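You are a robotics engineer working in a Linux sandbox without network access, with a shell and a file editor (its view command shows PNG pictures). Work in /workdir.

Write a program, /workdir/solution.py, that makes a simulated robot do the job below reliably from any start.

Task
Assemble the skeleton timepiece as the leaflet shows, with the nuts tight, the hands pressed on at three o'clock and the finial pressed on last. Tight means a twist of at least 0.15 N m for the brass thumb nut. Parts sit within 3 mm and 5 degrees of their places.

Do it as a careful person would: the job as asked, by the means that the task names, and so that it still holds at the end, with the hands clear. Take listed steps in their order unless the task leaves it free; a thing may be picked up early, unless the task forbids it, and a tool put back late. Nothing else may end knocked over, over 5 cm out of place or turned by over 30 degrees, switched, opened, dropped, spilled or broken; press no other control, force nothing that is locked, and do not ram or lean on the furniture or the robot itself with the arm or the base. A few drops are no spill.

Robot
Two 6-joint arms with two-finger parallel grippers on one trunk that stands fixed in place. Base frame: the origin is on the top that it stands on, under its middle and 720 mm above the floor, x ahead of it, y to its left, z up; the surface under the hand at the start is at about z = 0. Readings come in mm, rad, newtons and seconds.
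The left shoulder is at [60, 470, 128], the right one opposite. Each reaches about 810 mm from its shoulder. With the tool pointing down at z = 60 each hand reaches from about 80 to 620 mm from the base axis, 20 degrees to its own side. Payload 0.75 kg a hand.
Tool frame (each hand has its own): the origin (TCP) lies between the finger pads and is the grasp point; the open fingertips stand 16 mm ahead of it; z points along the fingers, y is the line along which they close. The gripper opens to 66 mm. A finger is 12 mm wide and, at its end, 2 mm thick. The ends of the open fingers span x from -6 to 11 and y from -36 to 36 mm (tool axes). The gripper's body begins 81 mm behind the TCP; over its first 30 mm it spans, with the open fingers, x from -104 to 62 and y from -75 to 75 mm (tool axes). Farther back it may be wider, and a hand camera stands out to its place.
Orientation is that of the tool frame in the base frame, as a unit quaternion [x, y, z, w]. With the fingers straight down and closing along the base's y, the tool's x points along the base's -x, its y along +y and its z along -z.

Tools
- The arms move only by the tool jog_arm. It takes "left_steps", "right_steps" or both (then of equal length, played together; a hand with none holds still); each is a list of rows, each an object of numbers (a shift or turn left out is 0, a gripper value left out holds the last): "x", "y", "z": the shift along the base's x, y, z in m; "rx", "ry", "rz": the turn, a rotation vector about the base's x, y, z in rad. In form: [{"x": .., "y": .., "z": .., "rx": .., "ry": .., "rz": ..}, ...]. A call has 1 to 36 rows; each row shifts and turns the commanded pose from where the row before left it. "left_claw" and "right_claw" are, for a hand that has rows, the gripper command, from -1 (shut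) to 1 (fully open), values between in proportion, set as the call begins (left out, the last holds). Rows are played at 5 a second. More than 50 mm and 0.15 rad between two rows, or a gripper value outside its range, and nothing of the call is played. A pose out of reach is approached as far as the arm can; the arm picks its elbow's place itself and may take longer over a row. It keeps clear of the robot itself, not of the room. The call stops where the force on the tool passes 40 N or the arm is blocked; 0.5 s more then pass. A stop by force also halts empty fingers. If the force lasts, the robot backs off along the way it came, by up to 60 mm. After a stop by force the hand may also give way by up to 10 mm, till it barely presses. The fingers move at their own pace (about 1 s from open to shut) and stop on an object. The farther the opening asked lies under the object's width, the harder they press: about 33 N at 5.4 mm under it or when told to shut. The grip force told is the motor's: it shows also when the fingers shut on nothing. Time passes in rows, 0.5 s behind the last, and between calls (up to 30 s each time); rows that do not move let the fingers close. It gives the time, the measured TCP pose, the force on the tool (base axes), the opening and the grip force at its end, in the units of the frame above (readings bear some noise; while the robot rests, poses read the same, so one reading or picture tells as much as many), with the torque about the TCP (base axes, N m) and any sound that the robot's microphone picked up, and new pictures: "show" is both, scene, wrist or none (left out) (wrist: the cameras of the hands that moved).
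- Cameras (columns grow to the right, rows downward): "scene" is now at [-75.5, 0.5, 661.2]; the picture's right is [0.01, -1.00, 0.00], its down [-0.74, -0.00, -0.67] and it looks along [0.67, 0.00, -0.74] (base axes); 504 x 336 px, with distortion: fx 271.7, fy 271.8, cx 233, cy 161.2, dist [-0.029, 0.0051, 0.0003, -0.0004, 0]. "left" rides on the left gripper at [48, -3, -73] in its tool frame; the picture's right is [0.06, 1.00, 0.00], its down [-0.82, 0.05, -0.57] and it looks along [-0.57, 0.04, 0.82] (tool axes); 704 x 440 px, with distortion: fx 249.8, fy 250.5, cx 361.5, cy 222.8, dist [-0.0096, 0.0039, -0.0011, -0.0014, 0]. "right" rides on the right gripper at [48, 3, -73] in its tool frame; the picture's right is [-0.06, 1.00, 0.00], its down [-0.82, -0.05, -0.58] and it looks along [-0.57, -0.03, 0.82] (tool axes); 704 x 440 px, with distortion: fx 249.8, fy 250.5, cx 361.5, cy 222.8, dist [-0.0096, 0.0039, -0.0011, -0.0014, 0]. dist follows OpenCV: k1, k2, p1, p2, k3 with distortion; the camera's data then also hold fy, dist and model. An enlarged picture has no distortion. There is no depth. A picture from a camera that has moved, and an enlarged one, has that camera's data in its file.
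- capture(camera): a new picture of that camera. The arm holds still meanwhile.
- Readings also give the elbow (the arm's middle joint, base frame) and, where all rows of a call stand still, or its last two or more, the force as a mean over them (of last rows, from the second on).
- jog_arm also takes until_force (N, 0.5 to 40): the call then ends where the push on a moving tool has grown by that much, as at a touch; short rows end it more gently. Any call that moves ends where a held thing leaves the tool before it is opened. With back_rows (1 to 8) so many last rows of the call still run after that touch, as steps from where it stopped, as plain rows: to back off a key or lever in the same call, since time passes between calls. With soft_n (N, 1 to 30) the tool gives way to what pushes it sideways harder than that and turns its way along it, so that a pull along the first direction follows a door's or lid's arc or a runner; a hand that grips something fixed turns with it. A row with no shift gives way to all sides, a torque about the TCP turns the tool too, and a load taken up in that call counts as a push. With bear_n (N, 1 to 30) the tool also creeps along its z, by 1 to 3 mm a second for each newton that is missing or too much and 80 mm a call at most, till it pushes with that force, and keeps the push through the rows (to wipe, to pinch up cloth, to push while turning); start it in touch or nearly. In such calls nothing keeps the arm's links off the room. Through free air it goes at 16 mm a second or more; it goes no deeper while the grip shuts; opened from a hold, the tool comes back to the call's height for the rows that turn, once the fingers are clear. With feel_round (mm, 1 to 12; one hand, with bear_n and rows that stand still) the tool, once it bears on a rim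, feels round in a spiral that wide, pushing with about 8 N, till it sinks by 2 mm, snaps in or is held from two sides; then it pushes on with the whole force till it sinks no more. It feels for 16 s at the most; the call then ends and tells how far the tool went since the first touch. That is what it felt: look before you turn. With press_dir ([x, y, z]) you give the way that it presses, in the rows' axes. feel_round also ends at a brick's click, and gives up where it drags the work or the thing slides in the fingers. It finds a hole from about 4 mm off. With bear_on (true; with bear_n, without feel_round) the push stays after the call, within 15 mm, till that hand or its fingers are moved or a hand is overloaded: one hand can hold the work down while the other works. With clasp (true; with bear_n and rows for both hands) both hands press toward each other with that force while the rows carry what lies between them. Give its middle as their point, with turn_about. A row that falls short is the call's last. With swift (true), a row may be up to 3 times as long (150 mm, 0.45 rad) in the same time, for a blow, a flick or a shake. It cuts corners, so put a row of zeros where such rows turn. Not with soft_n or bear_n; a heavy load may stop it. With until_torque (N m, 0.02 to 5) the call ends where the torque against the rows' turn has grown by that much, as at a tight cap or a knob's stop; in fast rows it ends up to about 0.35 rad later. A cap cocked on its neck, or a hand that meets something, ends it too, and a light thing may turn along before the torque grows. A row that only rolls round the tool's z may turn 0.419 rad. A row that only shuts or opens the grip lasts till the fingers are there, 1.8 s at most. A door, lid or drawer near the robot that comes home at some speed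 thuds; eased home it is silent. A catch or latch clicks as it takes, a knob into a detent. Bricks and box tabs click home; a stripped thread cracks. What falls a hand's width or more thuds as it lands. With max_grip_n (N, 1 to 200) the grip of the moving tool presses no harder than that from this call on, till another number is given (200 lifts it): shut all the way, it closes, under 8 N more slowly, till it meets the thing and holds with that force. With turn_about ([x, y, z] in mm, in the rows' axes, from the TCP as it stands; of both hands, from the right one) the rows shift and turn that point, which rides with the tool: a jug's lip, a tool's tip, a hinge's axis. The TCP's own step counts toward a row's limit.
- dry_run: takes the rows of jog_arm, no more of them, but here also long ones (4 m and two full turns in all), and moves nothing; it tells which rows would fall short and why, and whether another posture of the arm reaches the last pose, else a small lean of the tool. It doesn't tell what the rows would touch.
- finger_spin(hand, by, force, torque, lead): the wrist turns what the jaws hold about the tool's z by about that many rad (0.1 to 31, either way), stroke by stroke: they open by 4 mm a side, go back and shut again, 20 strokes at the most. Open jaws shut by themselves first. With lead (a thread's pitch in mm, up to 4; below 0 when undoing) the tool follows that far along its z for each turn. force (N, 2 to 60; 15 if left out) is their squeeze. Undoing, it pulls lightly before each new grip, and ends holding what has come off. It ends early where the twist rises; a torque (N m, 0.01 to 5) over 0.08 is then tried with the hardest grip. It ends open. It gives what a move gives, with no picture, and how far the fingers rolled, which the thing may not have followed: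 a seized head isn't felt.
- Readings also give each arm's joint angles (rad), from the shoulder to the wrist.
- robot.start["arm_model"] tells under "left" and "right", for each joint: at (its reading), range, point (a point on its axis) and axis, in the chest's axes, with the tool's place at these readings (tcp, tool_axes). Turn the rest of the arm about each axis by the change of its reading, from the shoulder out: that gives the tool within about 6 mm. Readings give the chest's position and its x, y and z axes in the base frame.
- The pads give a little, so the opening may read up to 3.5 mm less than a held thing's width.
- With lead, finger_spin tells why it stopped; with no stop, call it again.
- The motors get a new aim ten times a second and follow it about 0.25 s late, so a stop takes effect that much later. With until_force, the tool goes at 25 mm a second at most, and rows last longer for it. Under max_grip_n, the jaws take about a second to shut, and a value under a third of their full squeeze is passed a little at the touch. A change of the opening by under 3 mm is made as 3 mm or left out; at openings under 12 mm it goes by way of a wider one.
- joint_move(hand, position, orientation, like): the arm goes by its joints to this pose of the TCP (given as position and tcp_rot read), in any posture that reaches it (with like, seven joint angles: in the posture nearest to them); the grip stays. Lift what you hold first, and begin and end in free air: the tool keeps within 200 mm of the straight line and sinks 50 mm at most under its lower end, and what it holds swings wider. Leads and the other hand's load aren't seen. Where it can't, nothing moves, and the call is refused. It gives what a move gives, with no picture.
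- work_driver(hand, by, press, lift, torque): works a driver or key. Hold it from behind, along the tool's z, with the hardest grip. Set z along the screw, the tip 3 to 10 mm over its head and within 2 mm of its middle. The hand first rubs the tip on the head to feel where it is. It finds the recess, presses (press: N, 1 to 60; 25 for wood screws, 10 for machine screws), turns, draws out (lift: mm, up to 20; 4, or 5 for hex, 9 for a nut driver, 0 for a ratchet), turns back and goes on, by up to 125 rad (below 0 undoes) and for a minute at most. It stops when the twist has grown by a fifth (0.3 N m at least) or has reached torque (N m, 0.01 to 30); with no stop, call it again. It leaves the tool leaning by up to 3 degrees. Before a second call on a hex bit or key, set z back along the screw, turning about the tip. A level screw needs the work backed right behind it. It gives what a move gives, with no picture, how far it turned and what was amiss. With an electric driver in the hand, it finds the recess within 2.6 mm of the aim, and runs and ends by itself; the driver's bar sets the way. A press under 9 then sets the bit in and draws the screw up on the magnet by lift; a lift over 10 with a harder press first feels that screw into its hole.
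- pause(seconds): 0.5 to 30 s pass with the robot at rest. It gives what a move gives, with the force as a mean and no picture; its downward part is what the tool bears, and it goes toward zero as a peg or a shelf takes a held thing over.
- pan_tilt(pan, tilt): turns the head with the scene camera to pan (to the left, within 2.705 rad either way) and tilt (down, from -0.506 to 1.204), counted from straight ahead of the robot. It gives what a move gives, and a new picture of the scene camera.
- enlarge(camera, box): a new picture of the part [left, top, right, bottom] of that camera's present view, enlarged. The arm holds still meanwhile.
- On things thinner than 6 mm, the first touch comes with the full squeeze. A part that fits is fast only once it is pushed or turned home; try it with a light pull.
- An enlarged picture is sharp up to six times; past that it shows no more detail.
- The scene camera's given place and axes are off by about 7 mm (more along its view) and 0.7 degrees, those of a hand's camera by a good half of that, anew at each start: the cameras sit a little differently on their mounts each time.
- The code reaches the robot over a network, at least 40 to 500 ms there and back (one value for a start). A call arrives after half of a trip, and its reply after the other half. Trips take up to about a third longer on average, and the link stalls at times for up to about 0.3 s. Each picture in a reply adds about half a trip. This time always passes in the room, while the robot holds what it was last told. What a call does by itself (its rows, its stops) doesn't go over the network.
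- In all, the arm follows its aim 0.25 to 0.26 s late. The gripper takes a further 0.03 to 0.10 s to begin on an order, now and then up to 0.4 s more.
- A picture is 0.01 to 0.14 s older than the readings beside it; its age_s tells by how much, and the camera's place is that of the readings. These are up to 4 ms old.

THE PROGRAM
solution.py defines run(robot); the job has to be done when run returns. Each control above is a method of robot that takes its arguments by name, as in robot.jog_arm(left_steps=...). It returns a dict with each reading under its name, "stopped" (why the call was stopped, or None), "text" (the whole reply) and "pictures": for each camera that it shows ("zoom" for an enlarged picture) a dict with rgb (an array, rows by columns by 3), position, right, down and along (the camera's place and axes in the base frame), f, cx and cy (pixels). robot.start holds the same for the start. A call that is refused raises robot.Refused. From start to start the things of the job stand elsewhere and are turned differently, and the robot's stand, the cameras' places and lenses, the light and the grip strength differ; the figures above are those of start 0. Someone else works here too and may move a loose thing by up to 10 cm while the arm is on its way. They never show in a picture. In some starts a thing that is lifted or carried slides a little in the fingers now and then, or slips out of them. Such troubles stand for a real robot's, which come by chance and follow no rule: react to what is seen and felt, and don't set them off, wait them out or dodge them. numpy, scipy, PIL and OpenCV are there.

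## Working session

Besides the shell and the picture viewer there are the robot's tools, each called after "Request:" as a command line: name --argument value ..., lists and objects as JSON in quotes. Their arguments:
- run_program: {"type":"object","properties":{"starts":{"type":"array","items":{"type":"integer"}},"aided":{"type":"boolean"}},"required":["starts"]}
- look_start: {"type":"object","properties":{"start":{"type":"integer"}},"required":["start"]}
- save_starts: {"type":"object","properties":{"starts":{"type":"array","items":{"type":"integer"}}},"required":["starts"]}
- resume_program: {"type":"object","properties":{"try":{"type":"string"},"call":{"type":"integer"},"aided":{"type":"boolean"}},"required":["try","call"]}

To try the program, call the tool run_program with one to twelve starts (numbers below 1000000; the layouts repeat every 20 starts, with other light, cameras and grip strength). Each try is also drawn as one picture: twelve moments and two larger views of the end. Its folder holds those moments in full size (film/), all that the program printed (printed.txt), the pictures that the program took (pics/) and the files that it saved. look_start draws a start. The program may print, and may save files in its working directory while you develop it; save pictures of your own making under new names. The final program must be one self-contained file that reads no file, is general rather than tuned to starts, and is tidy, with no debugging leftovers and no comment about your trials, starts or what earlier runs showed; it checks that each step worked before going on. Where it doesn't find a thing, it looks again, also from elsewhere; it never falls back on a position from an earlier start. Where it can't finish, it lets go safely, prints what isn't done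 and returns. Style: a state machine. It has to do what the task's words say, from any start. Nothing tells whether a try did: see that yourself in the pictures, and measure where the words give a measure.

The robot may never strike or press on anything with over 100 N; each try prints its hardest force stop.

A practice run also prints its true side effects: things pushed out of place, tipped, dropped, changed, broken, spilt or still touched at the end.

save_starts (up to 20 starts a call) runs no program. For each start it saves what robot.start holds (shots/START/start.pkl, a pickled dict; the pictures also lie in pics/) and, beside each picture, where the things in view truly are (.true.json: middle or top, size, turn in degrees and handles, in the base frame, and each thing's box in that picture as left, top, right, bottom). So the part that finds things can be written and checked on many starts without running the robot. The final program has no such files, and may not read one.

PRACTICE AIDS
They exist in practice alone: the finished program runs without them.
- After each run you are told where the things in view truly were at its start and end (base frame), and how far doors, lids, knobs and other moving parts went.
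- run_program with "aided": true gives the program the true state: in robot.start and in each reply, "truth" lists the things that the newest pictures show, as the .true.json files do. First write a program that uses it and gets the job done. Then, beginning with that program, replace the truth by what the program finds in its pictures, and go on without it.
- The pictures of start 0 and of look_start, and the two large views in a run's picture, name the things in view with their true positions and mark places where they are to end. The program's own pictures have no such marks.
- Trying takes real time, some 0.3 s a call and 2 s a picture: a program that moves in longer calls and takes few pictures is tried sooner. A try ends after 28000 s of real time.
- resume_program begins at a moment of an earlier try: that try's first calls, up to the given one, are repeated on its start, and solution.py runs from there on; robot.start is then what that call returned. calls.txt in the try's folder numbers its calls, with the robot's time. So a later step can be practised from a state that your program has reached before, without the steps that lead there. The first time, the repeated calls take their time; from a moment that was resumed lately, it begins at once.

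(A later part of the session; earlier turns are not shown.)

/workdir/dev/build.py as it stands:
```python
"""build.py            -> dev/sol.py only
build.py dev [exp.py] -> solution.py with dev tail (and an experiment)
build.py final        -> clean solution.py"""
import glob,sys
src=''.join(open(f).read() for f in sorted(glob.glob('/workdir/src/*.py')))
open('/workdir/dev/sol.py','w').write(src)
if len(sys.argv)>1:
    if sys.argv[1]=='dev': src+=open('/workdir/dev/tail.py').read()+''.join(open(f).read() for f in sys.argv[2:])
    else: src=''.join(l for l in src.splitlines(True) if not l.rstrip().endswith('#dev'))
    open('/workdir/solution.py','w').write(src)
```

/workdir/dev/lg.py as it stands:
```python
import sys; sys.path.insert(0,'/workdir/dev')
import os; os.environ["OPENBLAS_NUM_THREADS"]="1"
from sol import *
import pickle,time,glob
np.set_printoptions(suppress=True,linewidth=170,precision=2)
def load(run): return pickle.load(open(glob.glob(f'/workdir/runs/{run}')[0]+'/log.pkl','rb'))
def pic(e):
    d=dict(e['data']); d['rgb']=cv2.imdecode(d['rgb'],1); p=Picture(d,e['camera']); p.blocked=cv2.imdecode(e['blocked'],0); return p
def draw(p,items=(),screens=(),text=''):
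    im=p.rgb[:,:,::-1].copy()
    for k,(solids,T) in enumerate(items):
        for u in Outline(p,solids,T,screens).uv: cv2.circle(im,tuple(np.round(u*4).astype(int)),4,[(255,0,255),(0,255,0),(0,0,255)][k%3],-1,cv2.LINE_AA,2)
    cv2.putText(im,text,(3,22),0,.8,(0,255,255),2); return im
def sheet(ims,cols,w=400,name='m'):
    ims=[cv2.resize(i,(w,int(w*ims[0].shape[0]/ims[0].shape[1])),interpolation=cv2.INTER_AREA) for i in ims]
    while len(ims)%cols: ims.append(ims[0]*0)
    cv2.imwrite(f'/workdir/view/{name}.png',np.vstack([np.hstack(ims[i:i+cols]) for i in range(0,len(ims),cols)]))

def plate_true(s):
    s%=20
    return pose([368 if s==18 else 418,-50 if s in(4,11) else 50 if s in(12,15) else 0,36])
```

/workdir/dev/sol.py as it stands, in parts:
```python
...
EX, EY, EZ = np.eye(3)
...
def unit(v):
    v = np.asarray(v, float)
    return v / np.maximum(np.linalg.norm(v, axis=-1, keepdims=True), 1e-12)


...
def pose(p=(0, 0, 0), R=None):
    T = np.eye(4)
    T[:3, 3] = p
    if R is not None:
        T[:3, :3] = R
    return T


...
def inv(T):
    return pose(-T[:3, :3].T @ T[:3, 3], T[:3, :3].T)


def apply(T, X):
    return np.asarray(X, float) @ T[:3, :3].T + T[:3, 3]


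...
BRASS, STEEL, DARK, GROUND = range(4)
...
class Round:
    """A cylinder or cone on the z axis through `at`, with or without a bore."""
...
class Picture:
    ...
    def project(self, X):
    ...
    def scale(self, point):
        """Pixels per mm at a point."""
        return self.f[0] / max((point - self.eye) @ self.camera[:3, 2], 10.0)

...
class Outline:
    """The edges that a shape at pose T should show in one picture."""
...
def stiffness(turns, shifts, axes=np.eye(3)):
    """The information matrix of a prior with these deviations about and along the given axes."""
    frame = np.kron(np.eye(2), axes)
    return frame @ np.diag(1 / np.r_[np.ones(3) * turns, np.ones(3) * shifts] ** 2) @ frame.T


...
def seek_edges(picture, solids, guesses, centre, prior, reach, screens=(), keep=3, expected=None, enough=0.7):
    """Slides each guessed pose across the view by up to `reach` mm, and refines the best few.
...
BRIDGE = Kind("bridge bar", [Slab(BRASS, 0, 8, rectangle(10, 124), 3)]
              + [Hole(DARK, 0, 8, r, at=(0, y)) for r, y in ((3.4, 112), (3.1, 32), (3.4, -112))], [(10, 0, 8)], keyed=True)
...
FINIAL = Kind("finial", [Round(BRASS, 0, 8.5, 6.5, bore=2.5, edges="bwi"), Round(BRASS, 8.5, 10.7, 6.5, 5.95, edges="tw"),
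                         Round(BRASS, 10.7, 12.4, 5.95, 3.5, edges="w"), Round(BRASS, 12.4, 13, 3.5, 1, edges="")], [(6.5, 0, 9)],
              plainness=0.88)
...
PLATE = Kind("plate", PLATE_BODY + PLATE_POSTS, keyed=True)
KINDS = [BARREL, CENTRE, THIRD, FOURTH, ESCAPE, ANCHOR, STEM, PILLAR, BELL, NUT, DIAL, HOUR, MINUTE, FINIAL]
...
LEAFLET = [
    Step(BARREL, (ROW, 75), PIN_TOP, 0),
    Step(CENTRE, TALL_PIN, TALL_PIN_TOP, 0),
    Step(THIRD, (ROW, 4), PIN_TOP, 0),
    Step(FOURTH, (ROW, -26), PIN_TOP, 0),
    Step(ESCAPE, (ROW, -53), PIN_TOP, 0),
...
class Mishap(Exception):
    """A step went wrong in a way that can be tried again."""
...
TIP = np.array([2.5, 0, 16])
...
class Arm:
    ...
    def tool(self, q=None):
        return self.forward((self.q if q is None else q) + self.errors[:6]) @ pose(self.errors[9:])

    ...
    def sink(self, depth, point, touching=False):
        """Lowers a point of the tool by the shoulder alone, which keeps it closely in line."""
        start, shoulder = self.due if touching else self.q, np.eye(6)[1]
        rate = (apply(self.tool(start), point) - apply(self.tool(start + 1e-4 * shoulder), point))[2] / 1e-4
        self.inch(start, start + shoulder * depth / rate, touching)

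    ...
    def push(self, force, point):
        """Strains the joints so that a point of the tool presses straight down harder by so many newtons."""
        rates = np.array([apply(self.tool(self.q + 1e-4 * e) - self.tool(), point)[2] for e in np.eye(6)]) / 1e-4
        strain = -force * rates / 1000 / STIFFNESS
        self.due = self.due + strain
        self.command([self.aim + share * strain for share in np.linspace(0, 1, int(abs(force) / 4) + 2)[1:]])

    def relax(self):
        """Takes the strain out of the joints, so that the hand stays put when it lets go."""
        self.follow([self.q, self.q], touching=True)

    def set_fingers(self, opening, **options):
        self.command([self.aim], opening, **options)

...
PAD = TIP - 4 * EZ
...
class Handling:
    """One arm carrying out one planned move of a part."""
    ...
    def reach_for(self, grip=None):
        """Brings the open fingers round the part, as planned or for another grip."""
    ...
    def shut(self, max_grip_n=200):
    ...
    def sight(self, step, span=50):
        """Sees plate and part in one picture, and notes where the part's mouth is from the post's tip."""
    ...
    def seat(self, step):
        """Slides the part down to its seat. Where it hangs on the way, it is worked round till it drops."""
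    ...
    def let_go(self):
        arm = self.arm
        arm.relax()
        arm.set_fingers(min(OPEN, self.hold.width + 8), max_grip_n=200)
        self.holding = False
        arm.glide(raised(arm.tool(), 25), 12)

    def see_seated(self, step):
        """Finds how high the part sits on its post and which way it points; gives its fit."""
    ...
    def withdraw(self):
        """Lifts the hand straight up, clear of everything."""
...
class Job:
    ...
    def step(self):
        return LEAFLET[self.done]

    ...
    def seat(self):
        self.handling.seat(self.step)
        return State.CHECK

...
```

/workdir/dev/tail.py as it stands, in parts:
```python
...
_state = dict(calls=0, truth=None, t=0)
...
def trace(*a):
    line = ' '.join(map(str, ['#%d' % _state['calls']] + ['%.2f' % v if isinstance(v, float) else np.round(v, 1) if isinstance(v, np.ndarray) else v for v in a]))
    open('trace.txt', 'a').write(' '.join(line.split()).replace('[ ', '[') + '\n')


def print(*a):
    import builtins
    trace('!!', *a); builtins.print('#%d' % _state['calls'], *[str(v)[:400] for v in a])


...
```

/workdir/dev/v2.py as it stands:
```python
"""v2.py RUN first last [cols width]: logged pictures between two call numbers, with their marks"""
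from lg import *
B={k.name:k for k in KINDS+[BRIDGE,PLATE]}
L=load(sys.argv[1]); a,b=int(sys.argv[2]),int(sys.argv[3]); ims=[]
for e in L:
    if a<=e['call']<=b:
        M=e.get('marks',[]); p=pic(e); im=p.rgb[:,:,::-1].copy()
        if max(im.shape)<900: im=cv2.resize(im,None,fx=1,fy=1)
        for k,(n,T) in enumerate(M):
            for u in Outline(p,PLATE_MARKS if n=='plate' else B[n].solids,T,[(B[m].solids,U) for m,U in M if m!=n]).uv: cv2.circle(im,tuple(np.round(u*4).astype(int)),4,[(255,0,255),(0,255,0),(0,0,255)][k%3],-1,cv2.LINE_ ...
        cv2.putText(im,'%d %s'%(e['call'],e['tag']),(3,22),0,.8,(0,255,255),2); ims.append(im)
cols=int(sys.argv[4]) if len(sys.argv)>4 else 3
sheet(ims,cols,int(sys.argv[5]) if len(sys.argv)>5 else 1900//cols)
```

```bash
cd /workdir && cat runs/036_start3/trace.txt
```

```text
#123 == finial right final cost 4.45 pitch 20 h 5.67
#126 find 0.90 [489.2 -322.1 12.1] [0.1 -1. 0.5] 0.13
#128 find 0.82 [489.3 -322.1 11.9] [0. 0. -0.2] 0.16
#132 shut 11.90 13.00 [1.3 0.3 -0.4] [-1.4 0.7 0.1]
#137 plate 0.80 405 [0.9 -0.3 -0.3] [0.1 0.2 -0.2]
#137 offset [6. -2.2 20.5] tilt [-0.6 0.4 -0.7] [12.5 18.6 4.3]
#139 offset [-2.2 0.8 5.9] tilt [0.3 -0.3 0.1] [12.6 18.6 3.5]
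#141 offset [-4.2 2. 4.2] tilt [0.7 -0.2 1.1] [-7.7 -11.6 -2.9]
#143 offset [-3.4 3.1 0.8] tilt [0.4 0.3 1. ] [-1.6 -1.9 7. ]
#143 blocked; bias [-0.5 -0.7 0.8]
#145 offset [-4.2 2.1 5.9] tilt [0.5 0.4 1. ] [0.6 0.9 -4.8]
#147 offset [0.7 0.6 7.1] tilt [-0.2 -0.3 -0.3] [1.4 2.1 -1.9]
#149 held 0.63 pad [-0. 0. 0.1] turn [-0.1 -0. 0. ] opening 11.90
#149 offset [-0.2 -0.2 6.8] tilt [-0. 0. -0.8] [-1.9 -4.1 -3.5]
#151 held 0.74 pad [0.4 -0.1 -1. ] turn [-0.3 8.1 0.3] opening 11.90
#151 offset [-0.3 -0.9 -4.4] tilt [-3.3 8.6 -0.9] [-6.9 -11.1 -0.6]
#153 offset [-0. 0. -5.4] tilt [-0. 0. 0.1] [8.5 13.3 1.6]
#154 push 3 sunk 0.34 force [5.8 9.3 1.7] []
#155 push 6 sunk 0.57 force [3.9 6.1 0.4] []
#156 push 9 sunk 0.56 force [4.7 8.9 0.9] []
#157 push 12 sunk 0.52 force [7.7 11.7 6.4] []
#158 push 15 sunk 0.56 force [10.7 18.6 10.8] []
#159 push 18 sunk 2.10 force [2.4 1.9 8.1] []
#160 push 21 sunk 4.37 force [3.3 4.8 11.3] []
#161 !! stopped jog_arm stopped in row 1 (right hand): the held thing left the tool; the commanded pose is now the measured one
#161 !! step 1, press: stopped in row 1 (right hand): the held thing left the tool; the commanded pose is now the measured one
#161 !! calls 161 pictures 12 robot time 197.80 wall 135 cpu 8
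```

```bash
cd /workdir/dev && cat > e_fin.py <<'E'

LEAFLET[:] = [LEAFLET[17]]
def _tf(): return [(t['centre'], t['tilt']) for t in _state['truth'] or [] if 'finial' in t['name']]
def _press(self, step):
    self.seat(step)
    self.let_go()
    self.see_seated(step); trace('free', _tf())
    arm, corner = self.arm, TIP + EX * np.clip(20 * self.hold.pitch, -4, 4)
    self.withdraw()
    self.reach_for(pose(EZ * (self.kind.height + 3), self.planned_grip[:3, :3]) @ pose(-corner))
    trace('over', _tf())
    for f in (6, 6, 6, 6):
        arm.set_fingers(0)
        if f == 6 and not hasattr(self, 'down'): arm.sink(apply(inv(self.part.T) @ arm.tool(), corner)[2] - self.kind.height + 1, corner); self.down = 1
        for k in range(2):
            arm.push(3, corner)
            trace('push', apply(inv(self.part.T) @ arm.tool(), corner), arm.force, _tf())
        P = self.part.T; self.see_seated(step); self.part.T = P; trace('   ', _tf())
    arm.relax(); arm.sink(-8, corner); arm.set_fingers(self.hold.opening)
    self.see_seated(step); trace('after tamp', _tf())
    self.withdraw(); self.reach_for(); self.shut(); self.sight(step)
    point = apply(inv(self.grip), step.mouth)
    arm.sink(1, PAD, True)
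    for k in range(6):
        arm.push(3, point)
        trace('held push', apply(arm.tool(), point), arm.force, _tf()); self.see_seated(step)
    self.let_go(); self.see_seated(step); trace('after held', _tf())
    self.withdraw(); self.reach_for(); self.shut(10)
    arm.push(-5, point); trace('pull', apply(arm.tool(), point), arm.force, _tf()); self.see_seated(step)
    arm.push(-3, point); trace('pull', apply(arm.tool(), point), arm.force, _tf()); self.see_seated(step)
    raise Mishap('end')
Handling.press = _press
E
python build.py dev e_fin.py
```

```text
(no output)
```

Request:
resume_program --try "024_start3" --call 123 --aided true

```text
start 3: the program ran to its end; ended at 265 s after 116 calls; force stops 0; side effects: ck tip is still touched; picture: runs/037_start3/film.png
truly, at the start (base frame, mm): mainspring barrel middle [521.0, 343.0, 32.0], turned 81.0 degrees; center wheel middle [361.0, 331.0, 32.0], turned -102.0 degrees; third wheel middle [440.0, 265.0, 32.0], turned -180.0 degrees; fourth wheel middle [468.0, 183.0, 32.0], turned 139.0 degrees; escape wheel middle [234.0, 163.0, 32.0], turned -163.0 degrees; pallet anchor middle [346.0, 191.0, 32.0], turned 37.0 degrees; brass pillar middle [306.0, 335.0, 33.0], turned -90.0 degrees; brass pillar middle [211.0, 112.0, 33.0], turned 12.0 degrees; bridge bar middle [281.0, 0.0, 24.0], turned -90.0 degrees; clock face middle [412.0, -378.0, 18.0], turned 155.0 degrees; bell stem middle [448.0, -209.0, 35.0], turned 77.0 degrees; steel bell middle [481.0, -270.0, 20.0], turned -90.0 degrees; brass thumb nut middle [326.0, -190.0, 17.0], turned -90.0 degrees; brass thumb nut middle [326.0, -260.0, 17.0], turned -90.0 degrees; brass thumb nut middle [316.0, -330.0, 17.0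], turned -90.0 degrees; short hour pointer middle [366.0, -209.0, 15.0], turned 63.0 degrees
truly, at the end (base frame, mm): mainspring barrel middle [521.0, 343.0, 32.0], turned 81.0 degrees; center wheel middle [361.0, 331.0, 32.0], turned -102.0 degrees; third wheel middle [440.0, 265.0, 32.0], turned -180.0 degrees; fourth wheel middle [468.0, 183.0, 32.0], turned 139.0 degrees; escape wheel middle [234.0, 163.0, 32.0], turned -163.0 degrees; pallet anchor middle [346.0, 191.0, 32.0], turned 37.0 degrees; brass pillar middle [306.0, 335.0, 33.0], turned -90.0 degrees; brass pillar middle [211.0, 112.0, 33.0], turned 12.0 degrees; bridge bar middle [281.0, 0.0, 24.0], turned -90.0 degrees; clock face middle [412.0, -379.0, 18.0], turned 155.0 degrees; bell stem middle [448.0, -209.0, 35.0], turned 77.0 degrees; steel bell middle [481.0, -270.0, 20.0], turned -90.0 degrees; long minute pointer middle [501.0, -404.0, 5.0], turned 143.0 degrees; brass finial middle [396.0, 38.0, 126.0], turned 125.0 degrees; timepiece back plate middle [418.0, 0.0, 68.0], turned -90.0 degrees; clock job board middle [366.0, 0.0, 12.0], turned -90.0 degrees
#239 step 1, press: end
#239 calls 239 pictures 37 robot time 264.7 wall 307 cpu 12
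```

```bash
cd /workdir && tail -n +12 runs/037_start3/trace.txt
```

```text
#145 offset [-3.5 2.3 7.2] tilt [0.4 0.4 1.2] [5.6 9.6 -0.3]
#147 offset [0.9 -0.4 6.7] tilt [-0.4 -0. -0.4] [-0.9 -0.9 -2.5]
#149 offset [-0.6 -0.4 6.7] tilt [-0.4 0.4 -0.4] [-4.8 -7.4 -4.7]
#151 offset [-1.3 0.5 7.4] tilt [-0.1 0.2 0. ] [-7.5 -10.5 -4.1]
#153 offset [1.4 0.6 8.3] tilt [-0.3 -0.6 -0.1] [2.2 2.3 1.1]
#155 offset [-0.6 0.8 8.1] tilt [-0. 0. -0.2] [2.2 3.3 -0.3]
#157 offset [0.1 0.2 -5.3] tilt [-0.6 1. -0.4] [-9.1 -14.2 -0.6]
#159 offset [0.3 0.2 -5.2] tilt [-0.1 0. 0.1] [9.8 17.5 4.1]
#163 check 0.88 [-1. -0.7 3.4] [-0. 0.2 -0. ] [([396.0, 38.0, 127.0], 136.0, 0)]
#163 free [([396.0, 38.0, 127.0], 0)]
#167 find 0.89 [403.1 37.7 121.4] [-0.3 -0.9 3.3] 0.22
#169 find 0.83 [402.6 37.8 121.1] [-0.5 0.1 -0.3] 0.31
#174 over [([396.0, 38.0, 127.0], 0)]
#177 push [-0.7 0.2 12.5] [-7.5 -13.3 -0.3] [([396.0, 37.0, 127.0], 2)]
#178 sound ['heard: snap'] {'heard': 'snap'}
#178 push [0.1 0.6 11.2] [6. 9.4 12.3] [([396.0, 38.0, 126.0], 0)]
#179 check 0.86 [-0.7 -0.4 1.7] [-0.2 0.3 0. ] [([396.0, 38.0, 126.0], 136.0, 0)]
#179 [([396.0, 38.0, 126.0], 0)]
#181 push [0.1 0.6 11.4] [-1.9 -2.4 7.5] [([396.0, 38.0, 126.0], 0)]
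#182 push [0. 0.5 11.2] [0.2 0. 11.6] [([396.0, 38.0, 126.0], 0)]
#183 check 0.86 [-0.8 -0.4 1.8] [-0. 0.2 -0. ] [([396.0, 38.0, 126.0], 136.0, 0)]
#183 [([396.0, 38.0, 126.0], 0)]
#185 push [-0.1 0.5 11.2] [7.9 11.3 19. ] [([396.0, 38.0, 126.0], 0)]
#186 push [-0. 0.5 11.3] [-3.6 -6.7 12.9] [([396.0, 38.0, 126.0], 0)]
#187 check 0.87 [-0.6 -0.3 1.3] [-0.2 0.3 0. ] [([396.0, 38.0, 126.0], 136.0, 0)]
#187 [([396.0, 38.0, 126.0], 0)]
#189 push [-0.2 0.4 11.3] [-3.8 -8. 14.5] [([396.0, 38.0, 126.0], 0)]
#190 push [-0.2 0.3 11.4] [-5.2 -7.5 16.9] [([396.0, 38.0, 126.0], 0)]
#191 check 0.88 [-0.8 -0.4 1.8] [0. 0. -0.] [([396.0, 38.0, 126.0], 137.0, 0)]
#191 [([396.0, 38.0, 126.0], 0)]
#195 check 0.87 [-0.9 -0.4 1.9] [-0.1 0.1 0. ] [([396.0, 38.0, 126.0], 137.0, 0)]
#195 after tamp [([396.0, 38.0, 126.0], 0)]
#199 find 0.87 [402.7 38.1 120.2] [-0.6 -0.5 1.9] 0.27
#201 find 0.84 [402.8 37.9 120.1] [0.1 -0.2 -0.1] 0.33
#207 shut 11.90 13.00 [0.3 -0.5 2.1] [-9.7 -16.5 -0.2]
#208 held 0.76 pad [0. -0. -0.6] turn [-0.2 0.3 0.1] opening 11.90
#208 offset [0. 0. -6.6] tilt [-0.4 0.6 0. ] [-9.7 -16.5 -0.2]
#210 held push [403.2 37.7 119.4] [0.8 -1.4 5.6] [([396.0, 38.0, 126.0], 0)]
#211 check 0.78 [-1. -0.4 1.8] [-0. 0.4 -0. ] [([396.0, 38.0, 126.0], 136.0, 0)]
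#212 held push [403.3 37.6 119.4] [-3.5 -7.1 3.1] [([396.0, 38.0, 126.0], 0)]
#213 check 0.75 [-1. -0.4 1.7] [-0. 0.4 -0. ] [([396.0, 38.0, 126.0], 136.0, 0)]
#214 held push [403.2 37.6 119.4] [0. -1.4 9.2] [([396.0, 38.0, 126.0], 0)]
#215 check 0.77 [-1. -0.5 1.7] [0. 0.4 -0. ] [([396.0, 38.0, 126.0], 136.0, 0)]
#216 held push [403.2 37.5 119.5] [2.7 4. 12.9] [([396.0, 38.0, 126.0], 0)]
#217 check 0.76 [-1.1 -0.5 1.8] [0. 0.4 -0. ] [([396.0, 38.0, 126.0], 136.0, 0)]
#218 held push [403.2 37.4 119.4] [6.1 7.7 16.2] [([396.0, 38.0, 126.0], 0)]
#219 check 0.77 [-1.1 -0.5 1.8] [0. 0.3 -0. ] [([396.0, 38.0, 126.0], 136.0, 0)]
#220 held push [403.3 36.9 118.3] [3.2 5.7 16.9] [([396.0, 38.0, 126.0], 0)]
#221 check 0.71 [-1.1 -0.5 1.7] [-0.1 0.3 0. ] [([396.0, 38.0, 126.0], 132.0, 0)]
#225 check 0.86 [-1. -0.5 2. ] [-0.1 0. 0. ] [([396.0, 38.0, 126.0], 128.0, 0)]
#225 after held [([396.0, 38.0, 126.0], 0)]
#229 find 0.87 [403. 38.2 120. ] [-0.4 -0.3 1.8] 0.35
#231 find 0.82 [402.5 37.8 120.1] [-0.5 -0.3 0.1] 0.31
#235 shut 11.90 13.00 [-1. -0.6 -0. ] [2.8 5.7 2.1]
#236 pull [403.9 38.6 122.6] [-1.4 -3.8 -5.3] [([396.0, 38.0, 126.0], 0)]
#237 check 0.81 [-1. -0.5 1.7] [-0.2 0.6 -0. ] [([396.0, 38.0, 126.0], 127.0, 0)]
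#238 pull [404.1 38.9 123. ] [-2.5 -3.2 -5.8] [([396.0, 38.0, 126.0], 0)]
#239 check 0.80 [-0.7 -0.3 1.3] [-0.1 0.6 -0. ] [([396.0, 38.0, 126.0], 126.0, 0)]
#239 !! step 1, press: end
#239 !! calls 239 pictures 37 robot time 264.70 wall 307 cpu 12
```

```bash
cd /workdir/dev && python v2.py 036_start3 141 161 3 640; python - <<'E'
from lg import *
for e in load('036_start3'):
    print(e['call'],e['tag'],[(t['name'],t['centre'],t['tilt']) for t in e['truth'] if 'finial' in t['name'] or 'tip' in t['name']])
E
```

```text
126 find_part []
128 find_part []
134 lift []
137 sight []
139 sight []
141 sight []
143 sight []
145 sight []
147 sight []
149 sight []
151 sight []
153 sight []
```

View /workdir/view/m.png

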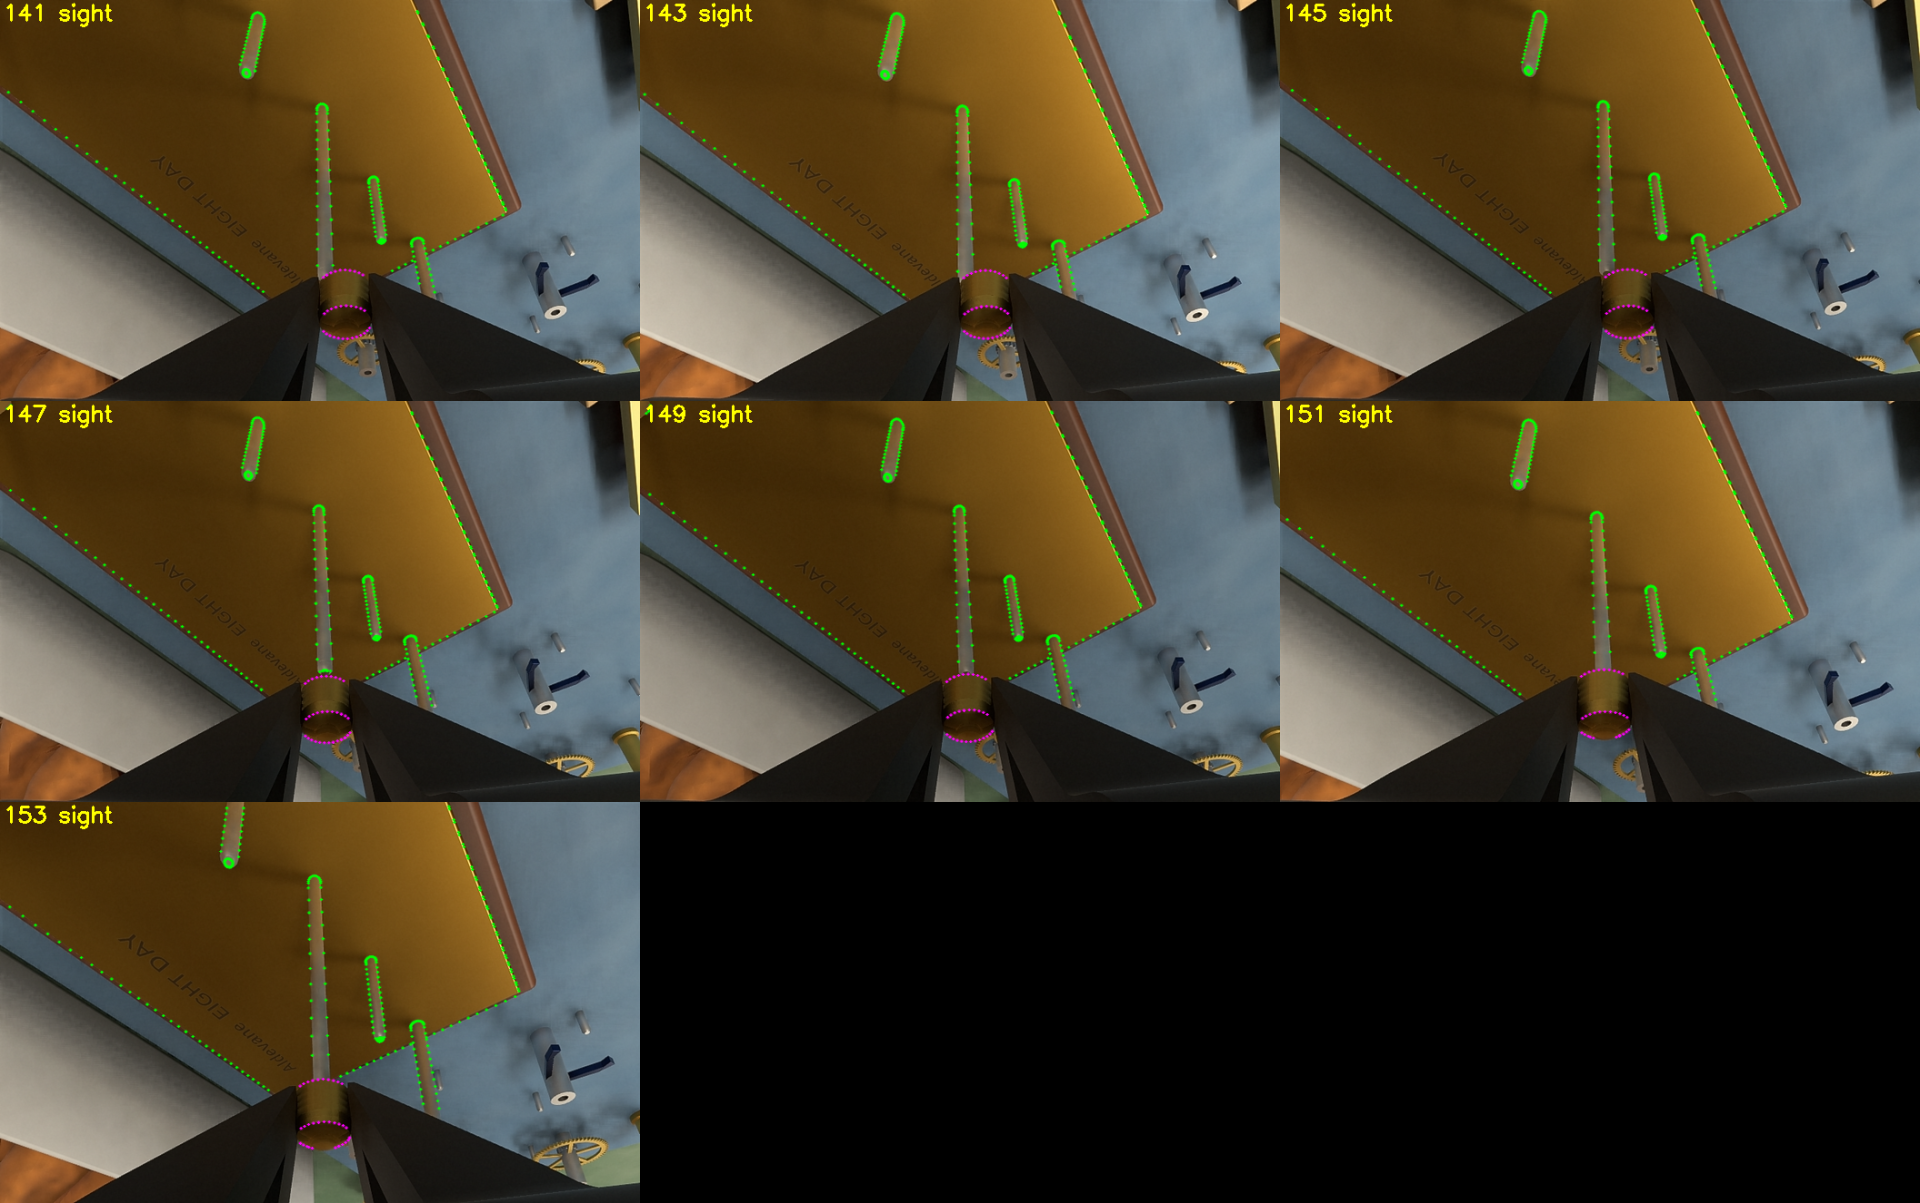

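```bash
cd /workdir/dev && cat > v3.py <<'E'
"""v3.py RUN first last halfmm: crops round the marked part, without and with the marks"""
from lg import *
B={k.name:k for k in KINDS+[BRIDGE,PLATE]}
L=load(sys.argv[1]); a,b=int(sys.argv[2]),int(sys.argv[3]); half=float(sys.argv[4]); top=[];bot=[]
for e in L:
    M=[m for m in e.get('marks',[]) if m[0]!='plate']
    if a<=e['call']<=b and M:
        n,T=M[-1]; p=pic(e); c=apply(T,B[n].centre); u=p.project(c); k=150/(half*p.scale(c))
        A=np.float32([[k,0,150-k*u[0]],[0,k,150-k*u[1]]]); im=cv2.warpAffine(p.rgb[:,:,::-1],A,(300,300),flags=cv2.INTER_CUBIC)
        im=np.uint8(255*(im/255.)**float(sys.argv[5] if len(sys.argv)>5 else .7)); top.append(im.copy())
        for v in Outline(p,B[n].solids,T).uv: cv2.circle(im,tuple(np.round((A@np.r_[v,1])*4).astype(int)),4,(255,0,255),-1,cv2.LINE_AA,2)
        cv2.putText(im,str(e['call']),(3,22),0,.7,(0,255,255),2); bot.append(im)
sheet([np.vstack(x) for x in zip(top,bot)],min(6,len(top)),300)
E
python v3.py 036_start3 128 161 11
```

```text
(no output)
```

View /workdir/view/m.png

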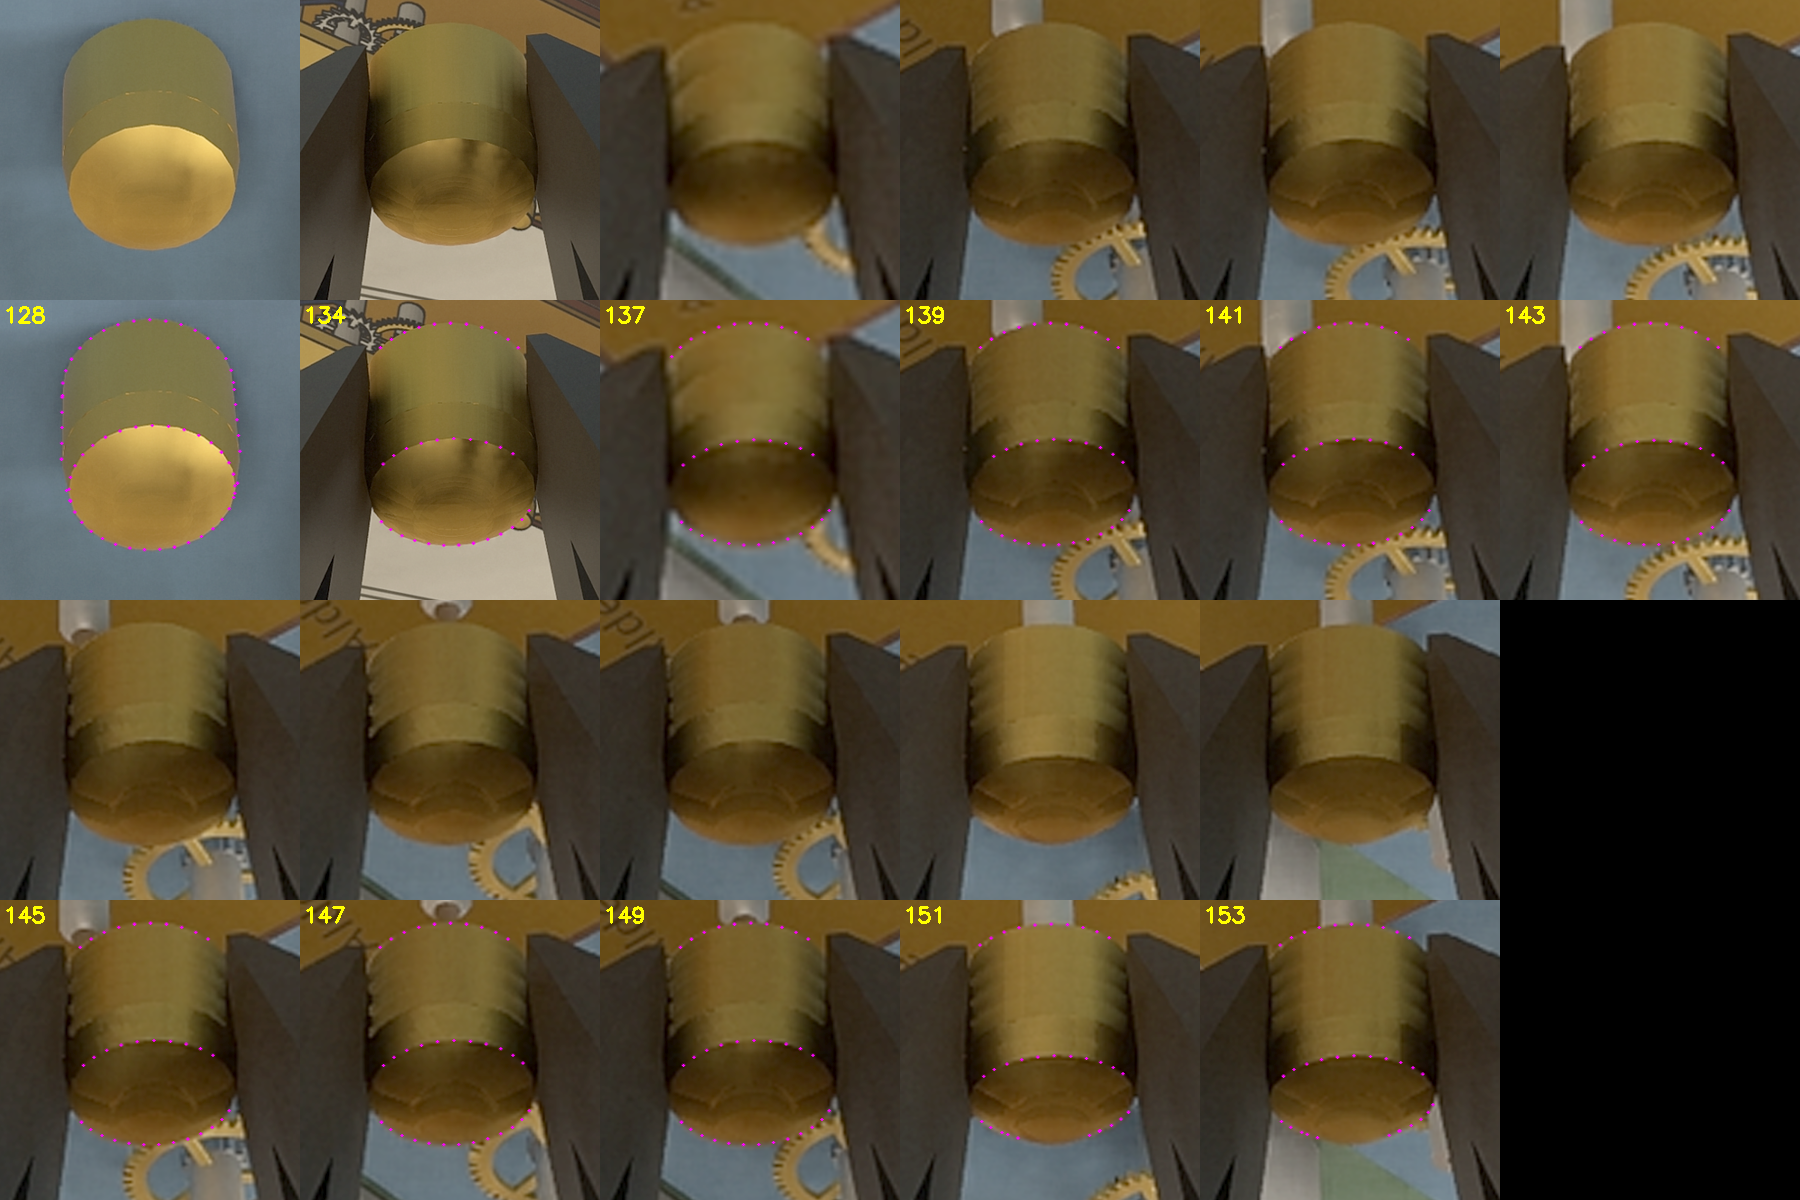

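```bash
cd /workdir/dev && cat > t27.py <<'E'
from lg import *
L=[e for e in load('037_start3') if e['tag']=='see_seated' and e['call']>178]
L2=[e for e in load('035_start3')+load('036_start3') if e['tag']=='find_part' and e['call'] in (704,706,126,128)]
def model(r,r2,z2,z1=8.5): return [Round(BRASS,0,z1,r,bore=2.5,edges='bwi'),Round(BRASS,z1,z2,r,r2,edges='tw'),Round(BRASS,z2,12.4,r2,3.5,edges='w'),Round(BRASS,12.4,13,3.5,1,edges='')]
for r,r2,z2 in [(6.5,5.95,10.7),(6.55,6.0,10.8),(6.6,6.05,10.85),(6.5,6.05,10.7),(6.5,6.0,11),(6.6,6.05,11),(6.5,6.1,11),(6.65,6.1,11)]:
    M=model(r,r2,z2); out=[]; o2=[]
    for e in L+L2:
        p=pic(e); m=dict(e['marks']); T=m['finial']
        f=seek_edges(p,M,[pose(unit(T[:3,3]-p.eye)*d)@T for d in (-1,0,1,2)],FINIAL.centre,stiffness([.02,.02,.1],[4,4,4]),1,(),4)
        if 'plate' in m: out.append(np.r_[f.support,apply(inv(m['plate']),f.T[:3,3])-[-22,38,83]])
        else: o2.append([f.support,f.T[2,3]])
    print(r,r2,z2,np.mean(out,0),np.mean(o2,0))
E
python t27.py
```

```text
6.5 5.95 10.7 [ 0.82 -0.57 -0.94  1.17] [ 0.86 11.86]
6.55 6.0 10.8 [ 0.81 -0.23 -0.46  0.53] [ 0.87 10.92]
6.6 6.05 10.85 [ 0.81  0.04 -0.08  0.03] [ 0.86 10.1 ]
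6.5 6.05 10.7 [ 0.79 -0.47 -0.8   0.93] [ 0.83 11.05]
6.5 6.0 11 [ 0.81 -0.12 -0.28  0.26] [ 0.89 10.74]
6.6 6.05 11 [ 0.82  0.23  0.2  -0.34] [0.89 9.76]
6.5 6.1 11 [ 0.79 -0.02 -0.13 -0.01] [0.83 9.86]
6.65 6.1 11 [ 0.82  0.44  0.5  -0.73] [0.88 9.05]
```

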